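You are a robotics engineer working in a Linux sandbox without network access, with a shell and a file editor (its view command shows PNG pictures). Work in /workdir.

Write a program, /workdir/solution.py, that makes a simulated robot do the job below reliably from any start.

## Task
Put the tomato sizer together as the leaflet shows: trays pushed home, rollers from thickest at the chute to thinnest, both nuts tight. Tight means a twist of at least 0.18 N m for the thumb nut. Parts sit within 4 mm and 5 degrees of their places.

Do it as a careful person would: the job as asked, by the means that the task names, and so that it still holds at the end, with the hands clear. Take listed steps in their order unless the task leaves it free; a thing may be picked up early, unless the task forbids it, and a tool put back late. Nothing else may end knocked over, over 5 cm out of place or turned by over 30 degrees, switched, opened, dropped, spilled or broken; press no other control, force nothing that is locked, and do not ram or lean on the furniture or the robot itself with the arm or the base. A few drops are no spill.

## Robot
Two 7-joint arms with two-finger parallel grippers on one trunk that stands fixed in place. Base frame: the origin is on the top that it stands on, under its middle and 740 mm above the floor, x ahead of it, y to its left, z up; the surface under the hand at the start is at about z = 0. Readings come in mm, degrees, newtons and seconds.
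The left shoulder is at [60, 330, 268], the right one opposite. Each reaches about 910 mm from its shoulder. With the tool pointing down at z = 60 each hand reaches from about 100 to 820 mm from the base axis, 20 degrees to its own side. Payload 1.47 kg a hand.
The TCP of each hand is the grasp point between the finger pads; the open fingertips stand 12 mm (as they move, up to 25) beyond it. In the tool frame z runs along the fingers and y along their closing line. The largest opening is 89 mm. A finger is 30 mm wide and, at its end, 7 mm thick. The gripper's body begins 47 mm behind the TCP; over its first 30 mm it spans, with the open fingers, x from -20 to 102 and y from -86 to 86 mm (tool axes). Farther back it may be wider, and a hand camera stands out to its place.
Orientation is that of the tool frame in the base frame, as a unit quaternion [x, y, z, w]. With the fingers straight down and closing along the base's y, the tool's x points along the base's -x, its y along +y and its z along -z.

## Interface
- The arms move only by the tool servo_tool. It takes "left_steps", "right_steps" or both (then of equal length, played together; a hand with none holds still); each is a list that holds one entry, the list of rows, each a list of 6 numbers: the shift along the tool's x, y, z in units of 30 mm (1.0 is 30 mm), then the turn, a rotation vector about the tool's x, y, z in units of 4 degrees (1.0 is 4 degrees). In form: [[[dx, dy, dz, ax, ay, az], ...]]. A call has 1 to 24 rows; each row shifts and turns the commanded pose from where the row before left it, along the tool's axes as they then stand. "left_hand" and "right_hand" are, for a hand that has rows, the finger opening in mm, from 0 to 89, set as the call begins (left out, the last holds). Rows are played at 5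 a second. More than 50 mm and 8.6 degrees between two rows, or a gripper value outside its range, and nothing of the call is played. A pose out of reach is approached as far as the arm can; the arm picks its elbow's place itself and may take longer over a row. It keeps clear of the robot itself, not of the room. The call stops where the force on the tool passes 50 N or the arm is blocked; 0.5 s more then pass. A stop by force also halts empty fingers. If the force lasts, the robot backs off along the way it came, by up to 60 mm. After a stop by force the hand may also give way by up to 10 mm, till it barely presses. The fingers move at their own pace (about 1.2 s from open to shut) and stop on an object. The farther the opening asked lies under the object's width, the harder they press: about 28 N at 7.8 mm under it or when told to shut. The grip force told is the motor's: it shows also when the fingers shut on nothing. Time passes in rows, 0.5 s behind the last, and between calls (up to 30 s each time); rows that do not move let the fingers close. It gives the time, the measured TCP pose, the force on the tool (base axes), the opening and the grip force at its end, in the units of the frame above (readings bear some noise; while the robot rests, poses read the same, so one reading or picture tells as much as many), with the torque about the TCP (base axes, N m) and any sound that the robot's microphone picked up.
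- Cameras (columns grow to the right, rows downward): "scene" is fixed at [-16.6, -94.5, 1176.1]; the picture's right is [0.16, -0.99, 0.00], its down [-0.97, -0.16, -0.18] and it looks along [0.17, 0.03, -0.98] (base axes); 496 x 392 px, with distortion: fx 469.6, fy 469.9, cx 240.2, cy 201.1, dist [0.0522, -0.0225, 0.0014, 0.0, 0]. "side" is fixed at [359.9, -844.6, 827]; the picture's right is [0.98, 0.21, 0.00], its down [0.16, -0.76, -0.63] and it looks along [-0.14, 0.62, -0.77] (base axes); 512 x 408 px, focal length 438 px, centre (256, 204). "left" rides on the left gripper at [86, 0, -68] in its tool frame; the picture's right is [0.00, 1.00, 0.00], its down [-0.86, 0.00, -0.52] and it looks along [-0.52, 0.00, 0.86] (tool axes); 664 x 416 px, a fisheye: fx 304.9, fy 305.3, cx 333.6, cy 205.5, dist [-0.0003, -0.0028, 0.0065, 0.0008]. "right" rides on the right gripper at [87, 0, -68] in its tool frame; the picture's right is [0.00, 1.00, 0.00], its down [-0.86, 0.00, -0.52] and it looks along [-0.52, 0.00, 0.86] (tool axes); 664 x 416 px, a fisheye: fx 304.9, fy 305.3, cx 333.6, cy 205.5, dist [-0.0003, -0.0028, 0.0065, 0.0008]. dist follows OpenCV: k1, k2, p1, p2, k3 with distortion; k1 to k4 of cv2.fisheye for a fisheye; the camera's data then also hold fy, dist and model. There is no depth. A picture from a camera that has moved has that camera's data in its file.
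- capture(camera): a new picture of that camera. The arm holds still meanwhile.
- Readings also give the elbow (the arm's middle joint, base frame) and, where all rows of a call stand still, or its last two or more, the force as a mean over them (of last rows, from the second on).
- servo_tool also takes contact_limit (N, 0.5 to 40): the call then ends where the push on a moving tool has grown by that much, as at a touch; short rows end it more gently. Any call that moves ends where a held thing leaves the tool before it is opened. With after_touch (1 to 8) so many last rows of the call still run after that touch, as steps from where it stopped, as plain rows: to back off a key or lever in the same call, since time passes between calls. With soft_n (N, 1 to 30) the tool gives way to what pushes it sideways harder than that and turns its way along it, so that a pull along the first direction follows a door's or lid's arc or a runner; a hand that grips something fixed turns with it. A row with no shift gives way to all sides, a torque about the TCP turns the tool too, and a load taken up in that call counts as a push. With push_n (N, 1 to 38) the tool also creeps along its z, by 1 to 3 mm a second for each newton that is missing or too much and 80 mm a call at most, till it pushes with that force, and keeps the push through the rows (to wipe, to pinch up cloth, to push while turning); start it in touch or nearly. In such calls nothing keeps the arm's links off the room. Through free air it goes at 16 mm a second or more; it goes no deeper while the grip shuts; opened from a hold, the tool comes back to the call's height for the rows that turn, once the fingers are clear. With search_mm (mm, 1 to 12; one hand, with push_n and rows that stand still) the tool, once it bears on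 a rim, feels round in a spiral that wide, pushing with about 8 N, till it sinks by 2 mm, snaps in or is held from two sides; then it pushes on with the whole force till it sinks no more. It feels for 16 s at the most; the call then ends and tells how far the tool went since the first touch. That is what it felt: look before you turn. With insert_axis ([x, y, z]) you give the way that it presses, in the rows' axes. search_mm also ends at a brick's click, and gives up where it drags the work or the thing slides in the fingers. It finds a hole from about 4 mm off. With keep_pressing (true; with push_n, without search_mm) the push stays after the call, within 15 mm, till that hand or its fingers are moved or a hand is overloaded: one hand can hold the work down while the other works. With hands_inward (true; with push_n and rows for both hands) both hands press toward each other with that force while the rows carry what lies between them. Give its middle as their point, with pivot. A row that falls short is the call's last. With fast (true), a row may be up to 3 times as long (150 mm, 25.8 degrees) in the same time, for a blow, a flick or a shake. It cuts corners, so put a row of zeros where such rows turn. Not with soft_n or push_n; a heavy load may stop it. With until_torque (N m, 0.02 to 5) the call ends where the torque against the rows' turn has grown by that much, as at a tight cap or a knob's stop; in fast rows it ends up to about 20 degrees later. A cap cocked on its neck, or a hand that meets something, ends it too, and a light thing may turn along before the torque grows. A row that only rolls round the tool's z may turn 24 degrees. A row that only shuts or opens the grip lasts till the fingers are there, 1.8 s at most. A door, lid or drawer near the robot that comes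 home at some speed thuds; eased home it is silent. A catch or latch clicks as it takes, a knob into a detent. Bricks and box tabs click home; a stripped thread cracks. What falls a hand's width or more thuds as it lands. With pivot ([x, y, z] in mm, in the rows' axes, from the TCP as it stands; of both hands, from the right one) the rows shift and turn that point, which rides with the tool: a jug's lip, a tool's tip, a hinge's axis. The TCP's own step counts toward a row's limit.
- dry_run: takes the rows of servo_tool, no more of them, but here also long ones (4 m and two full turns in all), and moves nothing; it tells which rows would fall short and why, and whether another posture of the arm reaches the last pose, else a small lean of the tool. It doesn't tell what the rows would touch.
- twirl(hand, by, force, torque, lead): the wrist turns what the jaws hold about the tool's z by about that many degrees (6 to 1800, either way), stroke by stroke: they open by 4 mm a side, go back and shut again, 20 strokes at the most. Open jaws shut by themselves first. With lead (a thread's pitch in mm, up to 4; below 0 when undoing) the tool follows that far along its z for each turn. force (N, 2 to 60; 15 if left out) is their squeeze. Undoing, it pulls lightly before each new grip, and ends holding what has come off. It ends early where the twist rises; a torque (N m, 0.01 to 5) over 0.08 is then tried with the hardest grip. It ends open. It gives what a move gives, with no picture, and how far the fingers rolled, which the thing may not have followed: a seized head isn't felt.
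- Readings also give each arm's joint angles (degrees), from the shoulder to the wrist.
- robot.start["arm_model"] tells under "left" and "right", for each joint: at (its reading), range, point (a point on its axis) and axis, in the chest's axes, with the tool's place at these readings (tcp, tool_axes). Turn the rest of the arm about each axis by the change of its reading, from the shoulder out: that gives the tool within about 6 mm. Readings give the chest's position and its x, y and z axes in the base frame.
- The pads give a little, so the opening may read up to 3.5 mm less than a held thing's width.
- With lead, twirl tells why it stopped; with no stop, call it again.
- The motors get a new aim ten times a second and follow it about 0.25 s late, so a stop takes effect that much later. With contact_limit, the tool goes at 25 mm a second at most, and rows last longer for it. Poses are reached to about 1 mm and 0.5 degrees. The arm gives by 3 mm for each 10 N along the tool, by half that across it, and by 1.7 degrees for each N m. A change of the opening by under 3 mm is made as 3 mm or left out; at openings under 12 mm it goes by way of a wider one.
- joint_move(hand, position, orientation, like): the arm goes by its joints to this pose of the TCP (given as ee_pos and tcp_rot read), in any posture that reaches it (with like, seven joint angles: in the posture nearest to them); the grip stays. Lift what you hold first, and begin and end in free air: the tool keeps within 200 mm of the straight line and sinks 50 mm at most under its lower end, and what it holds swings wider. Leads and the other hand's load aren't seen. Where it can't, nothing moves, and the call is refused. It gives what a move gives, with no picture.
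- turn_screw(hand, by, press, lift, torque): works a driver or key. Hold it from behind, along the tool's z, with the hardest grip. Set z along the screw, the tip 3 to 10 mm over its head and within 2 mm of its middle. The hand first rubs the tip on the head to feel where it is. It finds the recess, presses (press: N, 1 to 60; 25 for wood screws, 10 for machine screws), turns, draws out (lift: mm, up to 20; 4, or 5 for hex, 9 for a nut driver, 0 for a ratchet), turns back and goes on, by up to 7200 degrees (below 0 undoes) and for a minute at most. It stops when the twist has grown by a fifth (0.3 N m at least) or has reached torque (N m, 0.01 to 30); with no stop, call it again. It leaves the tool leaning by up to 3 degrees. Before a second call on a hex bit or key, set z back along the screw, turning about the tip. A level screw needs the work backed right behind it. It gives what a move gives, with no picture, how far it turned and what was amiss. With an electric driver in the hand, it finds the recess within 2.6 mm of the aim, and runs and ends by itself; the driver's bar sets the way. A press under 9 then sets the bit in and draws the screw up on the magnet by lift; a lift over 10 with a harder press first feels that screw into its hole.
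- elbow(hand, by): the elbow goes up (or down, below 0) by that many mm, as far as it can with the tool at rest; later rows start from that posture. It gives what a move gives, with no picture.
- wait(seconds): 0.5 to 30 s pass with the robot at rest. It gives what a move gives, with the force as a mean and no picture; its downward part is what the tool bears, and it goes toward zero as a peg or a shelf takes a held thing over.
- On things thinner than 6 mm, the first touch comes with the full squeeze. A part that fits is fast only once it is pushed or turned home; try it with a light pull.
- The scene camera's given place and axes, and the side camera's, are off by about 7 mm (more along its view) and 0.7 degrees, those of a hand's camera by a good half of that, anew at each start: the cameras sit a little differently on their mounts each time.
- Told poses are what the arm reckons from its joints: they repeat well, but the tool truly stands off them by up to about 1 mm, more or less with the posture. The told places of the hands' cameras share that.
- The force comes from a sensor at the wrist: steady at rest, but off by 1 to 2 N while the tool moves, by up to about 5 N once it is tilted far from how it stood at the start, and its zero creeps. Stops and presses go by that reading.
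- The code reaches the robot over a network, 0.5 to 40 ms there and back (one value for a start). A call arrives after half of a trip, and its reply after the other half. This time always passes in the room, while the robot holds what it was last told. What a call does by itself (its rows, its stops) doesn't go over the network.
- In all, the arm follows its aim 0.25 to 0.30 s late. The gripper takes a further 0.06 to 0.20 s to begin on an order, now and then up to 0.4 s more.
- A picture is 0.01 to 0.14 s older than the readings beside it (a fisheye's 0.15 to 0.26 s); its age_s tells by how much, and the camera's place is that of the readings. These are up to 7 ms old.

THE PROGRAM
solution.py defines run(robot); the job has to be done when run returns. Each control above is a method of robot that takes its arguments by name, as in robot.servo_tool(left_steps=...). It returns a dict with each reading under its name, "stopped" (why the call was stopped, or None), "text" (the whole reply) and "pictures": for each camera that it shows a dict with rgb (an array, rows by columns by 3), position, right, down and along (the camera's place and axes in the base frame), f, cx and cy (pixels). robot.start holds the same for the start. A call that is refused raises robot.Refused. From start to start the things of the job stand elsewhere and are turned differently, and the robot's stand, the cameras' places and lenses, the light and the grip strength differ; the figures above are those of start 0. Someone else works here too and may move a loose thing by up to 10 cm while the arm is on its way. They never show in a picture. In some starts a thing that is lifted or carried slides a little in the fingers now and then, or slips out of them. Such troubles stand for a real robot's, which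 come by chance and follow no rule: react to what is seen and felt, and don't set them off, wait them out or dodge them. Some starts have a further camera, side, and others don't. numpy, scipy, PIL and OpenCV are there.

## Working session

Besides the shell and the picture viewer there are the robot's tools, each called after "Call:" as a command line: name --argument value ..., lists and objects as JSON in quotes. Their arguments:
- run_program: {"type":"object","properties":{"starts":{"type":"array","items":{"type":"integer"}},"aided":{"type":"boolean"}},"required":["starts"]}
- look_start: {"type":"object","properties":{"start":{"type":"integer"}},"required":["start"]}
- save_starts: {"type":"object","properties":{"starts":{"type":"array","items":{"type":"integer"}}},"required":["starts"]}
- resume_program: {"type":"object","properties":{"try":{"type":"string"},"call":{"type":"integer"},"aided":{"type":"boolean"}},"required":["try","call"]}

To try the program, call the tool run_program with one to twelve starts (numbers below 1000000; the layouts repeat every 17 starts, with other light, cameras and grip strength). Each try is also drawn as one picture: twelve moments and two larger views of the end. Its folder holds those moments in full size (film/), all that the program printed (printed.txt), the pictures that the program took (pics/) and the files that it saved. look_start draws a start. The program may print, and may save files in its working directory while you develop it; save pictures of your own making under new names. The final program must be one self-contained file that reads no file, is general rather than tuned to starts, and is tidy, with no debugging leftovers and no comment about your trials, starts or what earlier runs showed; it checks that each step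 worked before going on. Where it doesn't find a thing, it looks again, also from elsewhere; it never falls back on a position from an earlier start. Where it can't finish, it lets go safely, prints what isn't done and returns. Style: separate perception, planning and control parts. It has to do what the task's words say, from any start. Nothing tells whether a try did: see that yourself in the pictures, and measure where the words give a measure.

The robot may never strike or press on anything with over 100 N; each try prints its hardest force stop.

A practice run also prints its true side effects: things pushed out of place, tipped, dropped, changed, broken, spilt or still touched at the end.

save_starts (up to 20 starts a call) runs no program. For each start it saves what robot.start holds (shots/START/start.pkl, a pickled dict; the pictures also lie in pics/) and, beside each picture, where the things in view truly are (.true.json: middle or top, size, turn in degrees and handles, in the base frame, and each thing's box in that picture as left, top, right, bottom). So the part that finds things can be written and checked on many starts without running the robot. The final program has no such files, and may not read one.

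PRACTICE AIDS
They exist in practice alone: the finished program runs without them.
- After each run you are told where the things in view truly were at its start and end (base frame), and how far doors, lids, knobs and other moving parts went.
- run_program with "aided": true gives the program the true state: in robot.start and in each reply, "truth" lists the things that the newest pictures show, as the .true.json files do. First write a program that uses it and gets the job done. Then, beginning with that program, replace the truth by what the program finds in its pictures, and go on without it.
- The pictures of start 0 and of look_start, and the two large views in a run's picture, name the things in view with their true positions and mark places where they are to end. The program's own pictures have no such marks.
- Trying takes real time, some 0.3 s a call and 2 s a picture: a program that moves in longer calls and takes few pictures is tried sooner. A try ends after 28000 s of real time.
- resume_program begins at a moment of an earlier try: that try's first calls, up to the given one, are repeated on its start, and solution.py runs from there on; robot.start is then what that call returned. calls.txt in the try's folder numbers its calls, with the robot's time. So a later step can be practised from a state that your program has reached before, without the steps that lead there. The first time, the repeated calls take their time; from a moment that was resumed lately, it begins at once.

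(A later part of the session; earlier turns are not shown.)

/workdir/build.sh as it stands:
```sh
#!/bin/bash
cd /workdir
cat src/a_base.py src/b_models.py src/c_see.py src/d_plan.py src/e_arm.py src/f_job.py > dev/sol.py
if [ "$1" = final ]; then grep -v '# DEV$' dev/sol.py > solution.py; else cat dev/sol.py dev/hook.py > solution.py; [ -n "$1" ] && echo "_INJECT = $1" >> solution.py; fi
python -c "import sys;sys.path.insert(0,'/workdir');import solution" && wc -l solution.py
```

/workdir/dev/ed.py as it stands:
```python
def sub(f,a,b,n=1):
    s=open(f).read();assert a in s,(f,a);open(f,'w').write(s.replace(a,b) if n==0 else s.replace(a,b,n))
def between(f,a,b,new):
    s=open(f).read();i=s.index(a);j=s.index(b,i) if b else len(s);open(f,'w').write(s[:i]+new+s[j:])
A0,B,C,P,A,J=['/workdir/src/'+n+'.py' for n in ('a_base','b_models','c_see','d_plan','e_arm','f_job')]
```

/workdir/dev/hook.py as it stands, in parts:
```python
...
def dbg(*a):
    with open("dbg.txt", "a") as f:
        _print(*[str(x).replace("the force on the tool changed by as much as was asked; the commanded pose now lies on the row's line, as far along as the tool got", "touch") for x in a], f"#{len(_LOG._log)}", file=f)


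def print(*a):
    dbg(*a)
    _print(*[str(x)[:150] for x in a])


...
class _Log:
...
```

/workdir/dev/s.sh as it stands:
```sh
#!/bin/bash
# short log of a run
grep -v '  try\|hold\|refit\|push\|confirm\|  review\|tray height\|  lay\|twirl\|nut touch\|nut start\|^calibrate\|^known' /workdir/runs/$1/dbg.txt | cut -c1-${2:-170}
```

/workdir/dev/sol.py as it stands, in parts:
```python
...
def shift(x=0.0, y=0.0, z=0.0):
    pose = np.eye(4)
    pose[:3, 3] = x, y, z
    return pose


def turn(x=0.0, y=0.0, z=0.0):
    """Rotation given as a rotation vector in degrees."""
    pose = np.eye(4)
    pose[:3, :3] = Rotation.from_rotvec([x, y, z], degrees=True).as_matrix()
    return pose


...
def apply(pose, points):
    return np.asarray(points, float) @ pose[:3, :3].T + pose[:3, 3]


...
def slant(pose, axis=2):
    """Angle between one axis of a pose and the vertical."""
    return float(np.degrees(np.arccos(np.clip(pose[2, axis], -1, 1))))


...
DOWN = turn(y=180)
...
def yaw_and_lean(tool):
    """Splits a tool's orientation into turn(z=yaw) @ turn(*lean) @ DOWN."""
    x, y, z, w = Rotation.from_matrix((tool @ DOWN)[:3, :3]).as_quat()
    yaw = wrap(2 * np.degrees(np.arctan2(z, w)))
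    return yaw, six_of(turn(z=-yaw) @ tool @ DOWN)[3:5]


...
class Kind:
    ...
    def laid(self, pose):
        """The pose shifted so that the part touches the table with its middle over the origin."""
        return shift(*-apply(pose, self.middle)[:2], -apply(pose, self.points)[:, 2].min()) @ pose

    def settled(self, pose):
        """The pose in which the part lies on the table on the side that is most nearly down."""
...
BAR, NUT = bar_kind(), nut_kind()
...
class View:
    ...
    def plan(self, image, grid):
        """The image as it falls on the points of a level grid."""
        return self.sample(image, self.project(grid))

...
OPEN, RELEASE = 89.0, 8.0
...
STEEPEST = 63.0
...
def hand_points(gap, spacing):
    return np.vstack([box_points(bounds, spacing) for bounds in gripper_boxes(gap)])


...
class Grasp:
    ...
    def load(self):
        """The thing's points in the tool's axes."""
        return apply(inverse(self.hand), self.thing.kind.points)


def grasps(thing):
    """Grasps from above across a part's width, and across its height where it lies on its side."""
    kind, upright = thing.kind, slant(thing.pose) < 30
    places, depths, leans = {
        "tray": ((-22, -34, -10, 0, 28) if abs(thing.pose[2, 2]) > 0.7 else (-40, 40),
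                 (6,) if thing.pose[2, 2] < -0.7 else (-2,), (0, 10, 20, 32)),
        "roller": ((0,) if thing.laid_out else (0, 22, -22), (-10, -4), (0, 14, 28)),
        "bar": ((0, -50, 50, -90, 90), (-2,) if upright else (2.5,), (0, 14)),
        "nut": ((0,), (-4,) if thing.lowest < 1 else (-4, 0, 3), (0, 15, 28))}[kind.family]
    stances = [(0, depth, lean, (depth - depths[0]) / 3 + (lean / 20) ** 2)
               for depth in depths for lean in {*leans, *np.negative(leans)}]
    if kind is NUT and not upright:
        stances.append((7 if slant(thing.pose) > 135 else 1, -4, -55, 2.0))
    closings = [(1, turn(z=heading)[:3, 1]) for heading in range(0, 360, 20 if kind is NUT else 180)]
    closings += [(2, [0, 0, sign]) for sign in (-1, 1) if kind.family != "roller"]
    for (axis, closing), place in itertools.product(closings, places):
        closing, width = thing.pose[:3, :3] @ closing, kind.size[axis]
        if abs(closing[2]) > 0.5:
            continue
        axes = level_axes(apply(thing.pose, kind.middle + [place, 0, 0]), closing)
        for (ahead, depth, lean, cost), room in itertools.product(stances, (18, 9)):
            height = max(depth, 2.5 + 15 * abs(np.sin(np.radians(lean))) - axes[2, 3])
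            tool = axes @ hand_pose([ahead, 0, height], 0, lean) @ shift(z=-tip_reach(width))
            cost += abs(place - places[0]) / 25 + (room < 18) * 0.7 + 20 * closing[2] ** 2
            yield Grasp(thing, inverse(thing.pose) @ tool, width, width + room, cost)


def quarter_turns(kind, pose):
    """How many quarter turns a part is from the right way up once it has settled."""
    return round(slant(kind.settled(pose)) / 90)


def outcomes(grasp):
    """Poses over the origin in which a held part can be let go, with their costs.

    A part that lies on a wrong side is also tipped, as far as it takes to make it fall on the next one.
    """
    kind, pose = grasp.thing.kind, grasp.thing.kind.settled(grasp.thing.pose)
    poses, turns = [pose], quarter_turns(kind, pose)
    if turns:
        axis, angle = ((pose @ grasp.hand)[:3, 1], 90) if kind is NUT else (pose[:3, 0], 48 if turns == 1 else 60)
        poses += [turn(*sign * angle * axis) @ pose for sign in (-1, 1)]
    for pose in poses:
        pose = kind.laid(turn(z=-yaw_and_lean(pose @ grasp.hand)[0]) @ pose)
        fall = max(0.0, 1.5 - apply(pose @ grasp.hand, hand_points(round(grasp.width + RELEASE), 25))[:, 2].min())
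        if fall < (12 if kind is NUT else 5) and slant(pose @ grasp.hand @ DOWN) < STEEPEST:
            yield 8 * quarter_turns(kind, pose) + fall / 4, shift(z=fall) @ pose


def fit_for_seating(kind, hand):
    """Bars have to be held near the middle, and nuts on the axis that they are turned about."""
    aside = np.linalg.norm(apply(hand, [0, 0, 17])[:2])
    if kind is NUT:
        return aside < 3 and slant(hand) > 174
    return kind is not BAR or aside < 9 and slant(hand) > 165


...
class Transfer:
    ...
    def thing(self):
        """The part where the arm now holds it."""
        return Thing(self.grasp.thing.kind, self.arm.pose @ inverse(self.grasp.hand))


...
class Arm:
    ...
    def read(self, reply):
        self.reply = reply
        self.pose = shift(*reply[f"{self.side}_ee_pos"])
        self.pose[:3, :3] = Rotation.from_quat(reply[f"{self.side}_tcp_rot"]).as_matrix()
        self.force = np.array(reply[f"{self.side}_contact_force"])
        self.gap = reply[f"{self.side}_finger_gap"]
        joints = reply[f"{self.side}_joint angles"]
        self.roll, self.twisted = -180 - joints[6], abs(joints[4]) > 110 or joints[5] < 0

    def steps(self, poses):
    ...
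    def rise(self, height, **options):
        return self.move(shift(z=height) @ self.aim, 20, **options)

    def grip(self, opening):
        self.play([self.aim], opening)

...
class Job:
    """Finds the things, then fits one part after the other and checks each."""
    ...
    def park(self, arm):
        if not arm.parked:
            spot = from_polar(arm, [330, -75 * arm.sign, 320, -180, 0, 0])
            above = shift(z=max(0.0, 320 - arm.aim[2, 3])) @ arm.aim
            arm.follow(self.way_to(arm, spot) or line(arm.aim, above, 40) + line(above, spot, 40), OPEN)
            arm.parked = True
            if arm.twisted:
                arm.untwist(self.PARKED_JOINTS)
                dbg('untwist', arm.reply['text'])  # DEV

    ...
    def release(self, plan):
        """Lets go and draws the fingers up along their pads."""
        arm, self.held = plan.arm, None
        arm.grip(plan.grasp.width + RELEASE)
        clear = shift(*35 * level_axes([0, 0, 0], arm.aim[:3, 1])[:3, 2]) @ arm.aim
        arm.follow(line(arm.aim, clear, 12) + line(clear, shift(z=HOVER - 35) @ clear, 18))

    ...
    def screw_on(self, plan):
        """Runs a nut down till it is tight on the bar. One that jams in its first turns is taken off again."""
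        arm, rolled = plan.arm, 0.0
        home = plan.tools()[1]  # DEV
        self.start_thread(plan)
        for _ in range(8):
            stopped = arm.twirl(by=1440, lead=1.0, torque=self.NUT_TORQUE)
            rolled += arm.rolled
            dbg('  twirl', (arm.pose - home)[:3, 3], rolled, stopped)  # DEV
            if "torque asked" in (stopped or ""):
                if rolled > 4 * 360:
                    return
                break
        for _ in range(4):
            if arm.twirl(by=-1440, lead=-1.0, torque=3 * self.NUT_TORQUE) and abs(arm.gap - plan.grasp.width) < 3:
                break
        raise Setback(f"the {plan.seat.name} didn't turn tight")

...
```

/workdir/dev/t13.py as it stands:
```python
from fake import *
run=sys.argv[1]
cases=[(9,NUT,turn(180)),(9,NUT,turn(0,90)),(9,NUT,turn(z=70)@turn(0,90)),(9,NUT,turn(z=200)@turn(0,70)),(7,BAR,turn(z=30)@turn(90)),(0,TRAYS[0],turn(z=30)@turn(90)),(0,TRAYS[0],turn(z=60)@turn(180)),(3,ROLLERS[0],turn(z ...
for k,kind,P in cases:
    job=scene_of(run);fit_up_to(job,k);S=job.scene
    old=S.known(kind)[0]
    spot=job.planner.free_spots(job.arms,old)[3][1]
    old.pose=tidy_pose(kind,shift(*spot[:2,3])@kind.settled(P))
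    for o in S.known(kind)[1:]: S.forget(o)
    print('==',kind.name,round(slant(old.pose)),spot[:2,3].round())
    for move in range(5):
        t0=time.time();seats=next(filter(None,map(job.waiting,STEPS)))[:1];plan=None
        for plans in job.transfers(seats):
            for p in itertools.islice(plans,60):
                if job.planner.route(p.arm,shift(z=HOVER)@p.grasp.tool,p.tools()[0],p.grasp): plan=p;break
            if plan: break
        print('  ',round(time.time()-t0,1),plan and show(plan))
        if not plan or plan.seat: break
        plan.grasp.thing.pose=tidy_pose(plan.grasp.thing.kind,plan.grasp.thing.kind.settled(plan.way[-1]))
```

Call:
resume_program --try "022_start2" --call 312 --aided true

```text
start 2: the program ran to its end; ended at 597 s after 23 calls; force stops 0; side effects: none; picture: runs/023_start2/film.png
truly, at the start (base frame, mm): catch tray middle [201.0, -246.0, 17.0], turned -101.0 degrees; catch tray middle [264.0, -367.0, 17.0], turned -132.0 degrees; catch tray middle [227.0, -96.0, 17.0], turned -99.0 degrees; thickest roller middle [216.0, 242.0, 30.0], turned -105.0 degrees; thick roller middle [245.0, 354.0, 30.0], turned -105.0 degrees; thin roller middle [201.0, 186.0, 30.0], turned -105.0 degrees; thinnest roller middle [230.0, 298.0, 30.0], turned -105.0 degrees; keeper bar middle [405.0, -337.0, 6.0], turned -93.0 degrees; keeper bar middle [446.0, -304.0, 6.0], turned -91.0 degrees; thumb nut middle [587.0, 341.0, 9.0], turned 25.0 degrees; thumb nut middle [557.0, 415.0, 9.0], turned -143.0 degrees; leaflet middle [591.0, 58.0, 133.0], turned -87.0 degrees; roller rack middle [223.0, 270.0, 17.0], turned -105.0 degrees
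truly, at the end (base frame, mm): catch tray middle [267.0, -211.0, 17.0], turned 93.0 degrees; catch tray middle [347.0, 45.0, 21.0], turned -90.0 degrees; catch tray middle [377.0, -14.0, 21.0], turned -90.0 degrees; thickest roller middle [216.0, 242.0, 30.0], turned -105.0 degrees; thick roller middle [245.0, 354.0, 30.0], turned -105.0 degrees; thin roller middle [201.0, 186.0, 30.0], turned -105.0 degrees; thinnest roller middle [230.0, 298.0, 30.0], turned -105.0 degrees; keeper bar middle [405.0, -337.0, 6.0], turned -93.0 degrees; keeper bar middle [446.0, -304.0, 6.0], turned -91.0 degrees; thumb nut middle [587.0, 341.0, 9.0], turned 25.0 degrees; thumb nut middle [557.0, 415.0, 9.0], turned -143.0 degrees; guide roller middle [265.0, 660.0, 25.0], turned -90.0 degrees; guide roller middle [265.0, 590.0, 25.0], turned -90.0 degrees; retaining cap middle [345.0, 660.0, 8.0], turned -90.0 degrees; retaining cap middle [345.0, 590.0, 8.0], turned -90.0 degrees; peel plate middle [425.0, 625.0, 36.0], turned -90.0 degrees
held [ 223.1 -258.9   45.4] 49.9 [(array([ 267., -237.,   33.]), 120)]
open [ 223.1 -258.9   45.4] 57.1 [(array([ 267., -211.,   17.]), 180)]
back [ 223.1 -261.3   46.9] 57.7 [(array([ 267., -211.,   17.]), 180)]
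back [ 222.7 -265.1   49.5] 57.7 [(array([ 267., -211.,   17.]), 180)]
back [ 222.5 -268.8   51.7] 57.7 [(array([ 267., -211.,   17.]), 180)]
back [ 223.5 -271.7   52.9] 57.7 [(array([ 267., -211.,   17.]), 180)]
back [ 222.7 -275.7   55.1] 57.7 [(array([ 267., -211.,   17.]), 180)]
out [ 222.7 -292.4   64.8] 57.7 [(array([ 267., -211.,   17.]), 180)]
```

Call:
resume_program --try "022_start2" --call 668 --aided true

```text
start 2: the program ran to its end; ended at 1267 s after 23 calls; force stops 0; side effects: none; picture: runs/024_start2/film.png
truly, at the start (base frame, mm): catch tray middle [201.0, -246.0, 17.0], turned -101.0 degrees; catch tray middle [264.0, -367.0, 17.0], turned -132.0 degrees; catch tray middle [227.0, -96.0, 17.0], turned -99.0 degrees; thickest roller middle [216.0, 242.0, 30.0], turned -105.0 degrees; thick roller middle [245.0, 354.0, 30.0], turned -105.0 degrees; thin roller middle [201.0, 186.0, 30.0], turned -105.0 degrees; thinnest roller middle [230.0, 298.0, 30.0], turned -105.0 degrees; keeper bar middle [405.0, -337.0, 6.0], turned -93.0 degrees; keeper bar middle [446.0, -304.0, 6.0], turned -91.0 degrees; thumb nut middle [587.0, 341.0, 9.0], turned 25.0 degrees; thumb nut middle [557.0, 415.0, 9.0], turned -143.0 degrees; leaflet middle [591.0, 58.0, 133.0], turned -87.0 degrees; roller rack middle [223.0, 270.0, 17.0], turned -105.0 degrees
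truly, at the end (base frame, mm): catch tray middle [267.0, -275.0, 17.0], turned -99.0 degrees; catch tray middle [347.0, 45.0, 21.0], turned -90.0 degrees; catch tray middle [377.0, -14.0, 21.0], turned -90.0 degrees; thickest roller middle [401.0, 129.0, 70.0], turned -90.0 degrees; thick roller middle [400.0, 73.0, 70.0], turned -90.0 degrees; thin roller middle [400.0, 17.0, 70.0], turned -91.0 degrees; thinnest roller middle [399.0, -39.0, 70.0], turned -90.0 degrees; keeper bar middle [405.0, -337.0, 6.0], turned -93.0 degrees; keeper bar middle [446.0, -304.0, 6.0], turned -91.0 degrees; thumb nut middle [587.0, 341.0, 9.0], turned 25.0 degrees; thumb nut middle [557.0, 415.0, 9.0], turned -143.0 degrees; guide roller middle [265.0, 660.0, 25.0], turned -90.0 degrees; guide roller middle [265.0, 590.0, 25.0], turned -90.0 degrees; retaining cap middle [345.0, 660.0, 8.0], turned -90.0 degrees; retaining cap middle [345.0, 590.0, 8.0], turned -90.0 degrees; peel plate middle [425.0, 625.0, 36.0], turned -90.0 degrees
held [ 288.9 -295.3   55. ] 0.0 [(array([ 405., -337.,    6.]), 0)]
open [ 288.9 -295.4   55.2] 8.1 [(array([ 405., -337.,    6.]), 0)]
back [ 289.1 -292.5   57.7] 7.5 [(array([ 405., -337.,    6.]), 0)]
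back [ 289.1 -289.9   59.6] 8.1 [(array([ 405., -337.,    6.]), 0)]
back [ 288.9 -286.1   62.9] 8.1 [(array([ 405., -337.,    6.]), 0)]
back [ 289.  -283.1   65.2] 8.1 [(array([ 405., -337.,    6.]), 0)]
back [ 288.6 -280.6   68.4] 8.1 [(array([ 405., -337.,    6.]), 0)]
out [ 289.  -265.1   80.9] 8.1 [(array([ 405., -337.,    6.]), 0)]
```

```bash
cd /workdir/dev && cat > e11.py <<'E'
from ed import *
sub(P,'(-2,) if upright else (2.5,)','(-2,) if upright else (3,)')
between(P,'def outcomes(','def fit_for_seating','''def outcomes(grasp):
    """Poses over the origin in which a held part can be let go, with their costs.

    A part that lies on a wrong side is also tipped, as far as it takes to make it fall on the next one.
    Tipped over a finger, it has to stand on the table with its edge, or it would swing back.
    """
    kind, pose = grasp.thing.kind, grasp.thing.kind.settled(grasp.thing.pose)
    poses, turns = [pose], quarter_turns(kind, pose)
    if turns:
        axis, angle = ((pose @ grasp.hand)[:3, 1], 90) if kind is NUT else (pose[:3, 0], 48 if turns == 1 else 58)
        poses += [turn(*sign * angle * axis) @ pose for sign in (-1, 1)]
    for pose in poses:
        pose = kind.laid(turn(z=-yaw_and_lean(pose @ grasp.hand)[0]) @ pose)
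        tool = pose @ grasp.hand
        room = apply(tool, hand_points(round(grasp.width + slackening(tool)), 25))[:, 2].min()
        fall = max(0.0, (0.0 if rolled(tool) else 1.5) - room)
        if fall <= (0 if rolled(tool) else 12) and slant(tool @ DOWN) < STEEPEST:
            yield 8 * quarter_turns(kind, pose) + fall / 4, shift(z=fall) @ pose


''')
sub(P,'def quarter_turns(','''def rolled(tool):
    """Whether one finger is well below the other."""
    return abs(tool[2, 1]) > 0.6


def slackening(tool):
    """How far the fingers open to let go."""
    return RELEASE / 2 if rolled(tool) else RELEASE


def quarter_turns(''')
sub(J,"        arm.grip(plan.grasp.width + RELEASE)\n        clear =","        arm.grip(plan.grasp.width + slackening(arm.aim))\n        clear =")
sub(J,"        arm, rolled = plan.arm, 0.0","        arm, turned = plan.arm, 0.0")
sub(J,"rolled += arm.rolled","turned += arm.rolled")
sub(J,"[:3, 3], rolled, stopped)","[:3, 3], turned, stopped)")
sub(J,"if rolled > 4 * 360","if turned > 4 * 360")
E
python e11.py && cd .. && ./build.sh '{"upset":["green"],"tip":{"bar":85}}' && cd dev && python t13.py 019_start4 2>&1 | grep -A3 "bar\|tray"
```

```text
2264 solution.py
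== keeper bar 90 [ 438. -516.]
   0.5 ('right', 'aside', 'grasp slant', 0, 'w', np.float64(12.0), np.float64(30.0), '-> slant', 42, 'tool', 48, 'fall', np.float64(-0.1), 'at', [438.0, -512.0], 'settles', 0)
   0.2 ('right', 'seat', 'grasp slant', 0, 'w', np.float64(16.0), np.float64(34.0), '-> slant', 0, 'tool', 0, 'fall', np.float64(77.9), 'at', [452.0, -156.0], 'settles', 0)
== green tray 90 [ 158. -555.]
   0.4 ('right', 'aside', 'grasp slant', 0, 'w', np.float64(34.0), np.float64(52.0), '-> slant', 42, 'tool', 48, 'fall', np.float64(-0.1), 'at', [118.0, -606.0], 'settles', 0)
   0.2 ('right', 'seat', 'grasp slant', 0, 'w', np.float64(50.0), np.float64(68.0), '-> slant', 0, 'tool', 0, 'fall', np.float64(3.9), 'at', [324.0, -98.0], 'settles', 0)
== green tray 180 [ 158. -555.]
   2.1 ('right', 'aside', 'grasp slant', 0, 'w', np.float64(50.0), np.float64(68.0), '-> slant', 122, 'tool', 58, 'fall', np.float64(-0.1), 'at', [118.0, -569.0], 'settles', 90)
   0.4 ('right', 'aside', 'grasp slant', 0, 'w', np.float64(34.0), np.float64(52.0), '-> slant', 42, 'tool', 48, 'fall', np.float64(-0.1), 'at', [118.0, -606.0], 'settles', 0)
   0.2 ('right', 'seat', 'grasp slant', 0, 'w', np.float64(50.0), np.float64(68.0), '-> slant', 0, 'tool', 0, 'fall', np.float64(3.9), 'at', [324.0, -98.0], 'settles', 0)
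```

Call:
resume_program --try "021_start2" --call 78 --aided true

```text
start 2: the program ran to its end; ended at 1427 s after 542 calls; force stops 0; side effects: none; picture: runs/025_start2/film.png
truly, at the start (base frame, mm): catch tray middle [201.0, -246.0, 17.0], turned -101.0 degrees; catch tray middle [264.0, -367.0, 17.0], turned -132.0 degrees; catch tray middle [227.0, -96.0, 17.0], turned -99.0 degrees; thickest roller middle [216.0, 242.0, 30.0], turned -105.0 degrees; thick roller middle [245.0, 354.0, 30.0], turned -105.0 degrees; thin roller middle [201.0, 186.0, 30.0], turned -105.0 degrees; thinnest roller middle [230.0, 298.0, 30.0], turned -105.0 degrees; keeper bar middle [405.0, -337.0, 6.0], turned -93.0 degrees; keeper bar middle [446.0, -304.0, 6.0], turned -91.0 degrees; thumb nut middle [587.0, 341.0, 9.0], turned 25.0 degrees; thumb nut middle [557.0, 415.0, 9.0], turned -143.0 degrees; leaflet middle [591.0, 58.0, 133.0], turned -87.0 degrees; roller rack middle [223.0, 270.0, 17.0], turned -105.0 degrees
truly, at the end (base frame, mm): catch tray middle [377.0, 103.0, 21.0], turned -90.0 degrees; catch tray middle [377.0, 44.0, 21.0], turned -90.0 degrees; catch tray middle [377.0, -13.0, 21.0], turned -90.0 degrees; thickest roller middle [400.0, 129.0, 70.0], turned -90.0 degrees; thick roller middle [400.0, 73.0, 70.0], turned -90.0 degrees; thin roller middle [401.0, 16.0, 70.0], turned -90.0 degrees; thinnest roller middle [401.0, -40.0, 70.0], turned -90.0 degrees; keeper bar middle [349.0, 45.0, 84.0], turned -90.0 degrees; keeper bar middle [453.0, 44.0, 84.0], turned -90.0 degrees; thumb nut middle [452.0, 45.0, 99.0], turned -6.0 degrees; thumb nut middle [348.0, 45.0, 99.0], turned 123.0 degrees; guide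 roller middle [265.0, 660.0, 25.0], turned -90.0 degrees; guide roller middle [265.0, 590.0, 25.0], turned -90.0 degrees; retaining cap middle [345.0, 660.0, 8.0], turned -90.0 degrees; retaining cap middle [345.0, 590.0, 8.0], turned -90.0 degrees; peel plate middle [425.0, 625.0, 36.0], turned -90.0 degrees
Trying again: the right arm didn't get through: it fell short.
Trying again: the part slipped out of the right hand.
Trying again: tipped on purpose.
The sizer is put together.
```

```bash
cd /workdir && dev/s.sh 025_start2; python dev/h.py calls 025_start2 18 26 | cut -c1-260
```

```text
Trying again: the right arm didn't get through: it fell short. #23
lead green tray [ 315.  -180.9    0. ] #84
  locate green tray 3 3837 [ 319.8 -183.8   26.7] [ 322.6 -185.7   19.9] 177 1.1 0.63 0.5 1.0 [(0.83, 177), (0.71, 180), (0.63, 0), (0.62, 180)] #104
PLAN aside right 337.7 #108
lead green tray [ 281.7 -195.3    0. ] #120
  locate green tray 3 3445 [ 282.6 -203.1   28.3] [ 280.3 -205.3   25. ] 90 0.0 0.76 0.62 1.0 [(1.09, 90), (0.89, 90), (0.75, 90), (0.68, 90)] #135
PLAN red tray right 394.0 #137
Trying again: the part slipped out of the right hand. #147
  LOST at [-194.8  -40.1  107.9] from [-173.5  -41.7   -0.4] #147
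  TRUTH red tray [] #152
lead red tray [228.5   3.1   0. ] #152
  locate red tray 3 4686 [222.1  -5.7  19.9] [222.5  -6.   17. ] 0 -0.0 0.92 0.81 1.0 [(1.32, 0), (1.1, 0), (0.85, 180), (0.75, 180)] #167
PLAN red tray left 454.8 #169
PLAN yellow tray right 516.2 #203
PLAN aside right 572.3 #236
lead green tray [ 282.  -275.3    0. ] #247
  locate green tray 3 4508 [ 298.7 -274.3   20.5] [ 296.3 -274.4   17. ] 0 0.0 0.89 0.94 1.0 [(1.34, 0), (1.15, 0), (0.94, 180), (0.81, 180)] #261
PLAN green tray right 619.6 #263
PLAN thickest roller left 681.9 #297
PLAN thick roller left 711.4 #317
PLAN thin roller left 740.9 #337
PLAN thinnest roller left 770.8 #357
PLAN back keeper bar right 814.0 #380
Trying again: tipped on purpose. #396
  LOST at [ -17.2 -360.1   67.1] from [   3.1 -382.1   -0.4] #396
  TRUTH keeper bar [] #401
lead keeper bar [ 361.8 -315.1    0. ] #401
  locate keeper bar 3 1481 [ 321.2 -315.1   13.3] [ 321.3 -315.1    8. ] 90 0.0 0.93 0.38 1.0 [(1.31, 90), (1.3, 90), (1.28, 90)] #416
PLAN back keeper bar right 882.7 #419
PLAN aside right 921.6 #442
lead keeper bar [ 322.1 -315.1    0. ] #453
  locate keeper bar 3 1375 [ 320.7 -320.1   10.4] [ 322.1 -320.6    6. ] 0 -0.0 0.79 0.64 1.0 [(1.38, 0), (1.02, 90)] #468
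PLAN front keeper bar right 972.0 #470
PLAN back thumb nut left 1016.4 #496
PLAN front thumb nut left 1214.7 #526
The sizer is put together. #570
18 wait 0 {'seconds': 0.5} 176.4 [427.6, -5.4, 201.8] [-0.5, 0.2, 0.2] 88.7 [146 -96 -67 113 -70  94 -37] []
19 capture {'camera': 'right'}
20 dry_run 24 {} ['every row is in reach']
21 servo_tool 24 {'right_hand': 89.0} 181.8 [382.9, 77.9, 201.1] [0.4, 0.1, 0.4] 88.7 [176 -49 -91 106 -70  94 127] []
22 servo_tool 6 {'right_hand': 89.0} 182.6 [382.1, 79.0, 201.8] [-0.2, -0.2, 0.5] 88.7 [175 -49 -90 106 -70  94 127] ['right hand out of reach, approached as far as the arm can: row 1 (row 1: joint 1 at its end (1 is at the shoulder); short by 6.0 mm and 6.0 d
23 servo_tool 1 {'right_hand': 89.0} 183.3 [382.0, 79.0, 201.7] [-0.4, -0.2, 0.6] 88.7 [175 -49 -90 106 -70  94 127] []
24 servo_tool 1 {} 184.1 [382.1, 79.0, 201.8] [-0.3, -0.2, 0.5] 88.7 [175 -49 -90 106 -70  94 127] []
25 servo_tool 1 {'right_hand': 89.0} 184.8 [382.1, 79.0, 201.8] [-0.3, 0.1, 0.4] 88.7 [175 -49 -90 106 -70  94 127] []
```

```bash
cd /workdir && cat > dev/exp2.py <<'E'


def run(robot):
    globals()["_LOG"] = log = _Log(robot)
    job = Job(log)
    for arm in job.arms:
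        print(arm.side, arm.reply[arm.side + "_joint angles"], arm.twisted)
        arm.rise(max(0.0, 170 - arm.pose[2, 3]))
        job.park(arm)
        print(arm.side, arm.reply[arm.side + "_joint angles"], arm.twisted, arm.reply["time"], arm.reply["stopped"])
E
cat dev/sol.py dev/hook.py dev/exp2.py > solution.py; python dev/h.py calls 021_start8 933 935 | cut -c1-200; python - <<'E'
import pickle
L=pickle.load(open('/workdir/runs/021_start8/log.pkl','rb'))
print(sum(1 for n,k,r in L[1:935] if n!='note'))
E
sed -n 895,915p runs/021_start8/calls.txt
```

```text
933 servo_tool 24 {'left_hand': 89.0} 1732.3 [564.5, 318.3, 197.4] [0.6, -0.1, 0.4] 88.8 [  18   54  -50   57 -138  -90   26] []
934 servo_tool 5 {'left_hand': 89.0} 1734.0 [566.7, 318.9, 146.3] [0.1, -0.3, 0.2] 88.8 [  25   50  -48   72 -144  -74    8] []
893
895 1735.0 s capture
896 1735.1 s dry_run
897 1735.2 s dry_run
898 1735.2 s dry_run
899 1740.6 s servo_tool
900 1742.4 s servo_tool
901 1743.4 s wait
902 1743.4 s capture
903 1743.5 s dry_run
904 1748.2 s servo_tool
905 1749.3 s wait
906 1749.3 s capture
907 1762.7 s dry_run
908 1763.5 s dry_run
909 1764.4 s dry_run
910 1765.2 s dry_run
911 1766.0 s dry_run
912 1766.9 s dry_run
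913 1768.8 s dry_run
914 1768.8 s dry_run
915 1772.6 s servo_tool
```

Call:
resume_program --try "021_start8" --call 893

```text
start 8: the program ran to its end; ended at 1753 s after 6 calls; force stops 0; side effects: none; picture: runs/026_start8/film.png
truly, at the start (base frame, mm): catch tray middle [251.0, -298.0, 17.0], turned 91.0 degrees; catch tray middle [303.0, -431.0, 17.0], turned 81.0 degrees; catch tray middle [134.0, -47.0, 17.0], turned -144.0 degrees; thickest roller middle [336.0, 296.0, 30.0], turned -85.0 degrees; thick roller middle [326.0, 411.0, 30.0], turned -85.0 degrees; thin roller middle [341.0, 238.0, 30.0], turned -85.0 degrees; thinnest roller middle [331.0, 353.0, 30.0], turned -85.0 degrees; keeper bar middle [403.0, -318.0, 6.0], turned -92.0 degrees; keeper bar middle [547.0, -344.0, 6.0], turned 147.0 degrees; thumb nut middle [457.0, 203.0, 9.0], turned 172.0 degrees; thumb nut middle [455.0, 437.0, 9.0], turned 145.0 degrees; leaflet middle [624.0, -2.0, 133.0], turned -92.0 degrees; roller rack middle [334.0, 324.0, 17.0], turned -85.0 degrees
truly, at the end (base frame, mm): 
right [72.5, 33.1, -155.6, 129.1, 13.3, 81.9, -13.5] False
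right [72.3, 32.6, -155.4, 128.6, 13.2, 81.9, -13.4] False 1735.9 None
left [25.3, 49.9, -48.2, 71.7, -143.5, -73.7, 7.6] True
left [-72.7, -29.0, -1.7, 129.0, -1.0, 80.1, 1.2] False 1752.6 None
```

```bash
cd /workdir/dev && cat > e12.py <<'E'
from ed import *
sub(A,'''        joints = reply[f"{self.side}_joint angles"]
        self.roll, self.twisted = -180 - joints[6], abs(joints[4]) > 110 or joints[5] < 0
''','''        self.joints = np.array(reply[f"{self.side}_joint angles"])
        self.roll = -180 - self.joints[6]

    @property
    def twisted(self):
        """Whether the wrist has flipped over or the shoulder has wound itself up to a stop."""
        return self.joints[5] < 0 or (np.abs(self.joints[[0, 2, 4]]) > [172, 172, 110]).any()
''')
sub(J,"            if arm.twisted:\n                arm.untwist","            if np.abs(arm.joints - self.PARKED_JOINTS).max() > 80:\n                arm.untwist")
sub(J,"dbg('untwist', arm.reply['text'])","dbg('  untwist', arm.side, arm.joints, arm.reply['stopped'])")
E
python e12.py && cd .. && ./build.sh
```

```text
2268 solution.py
```

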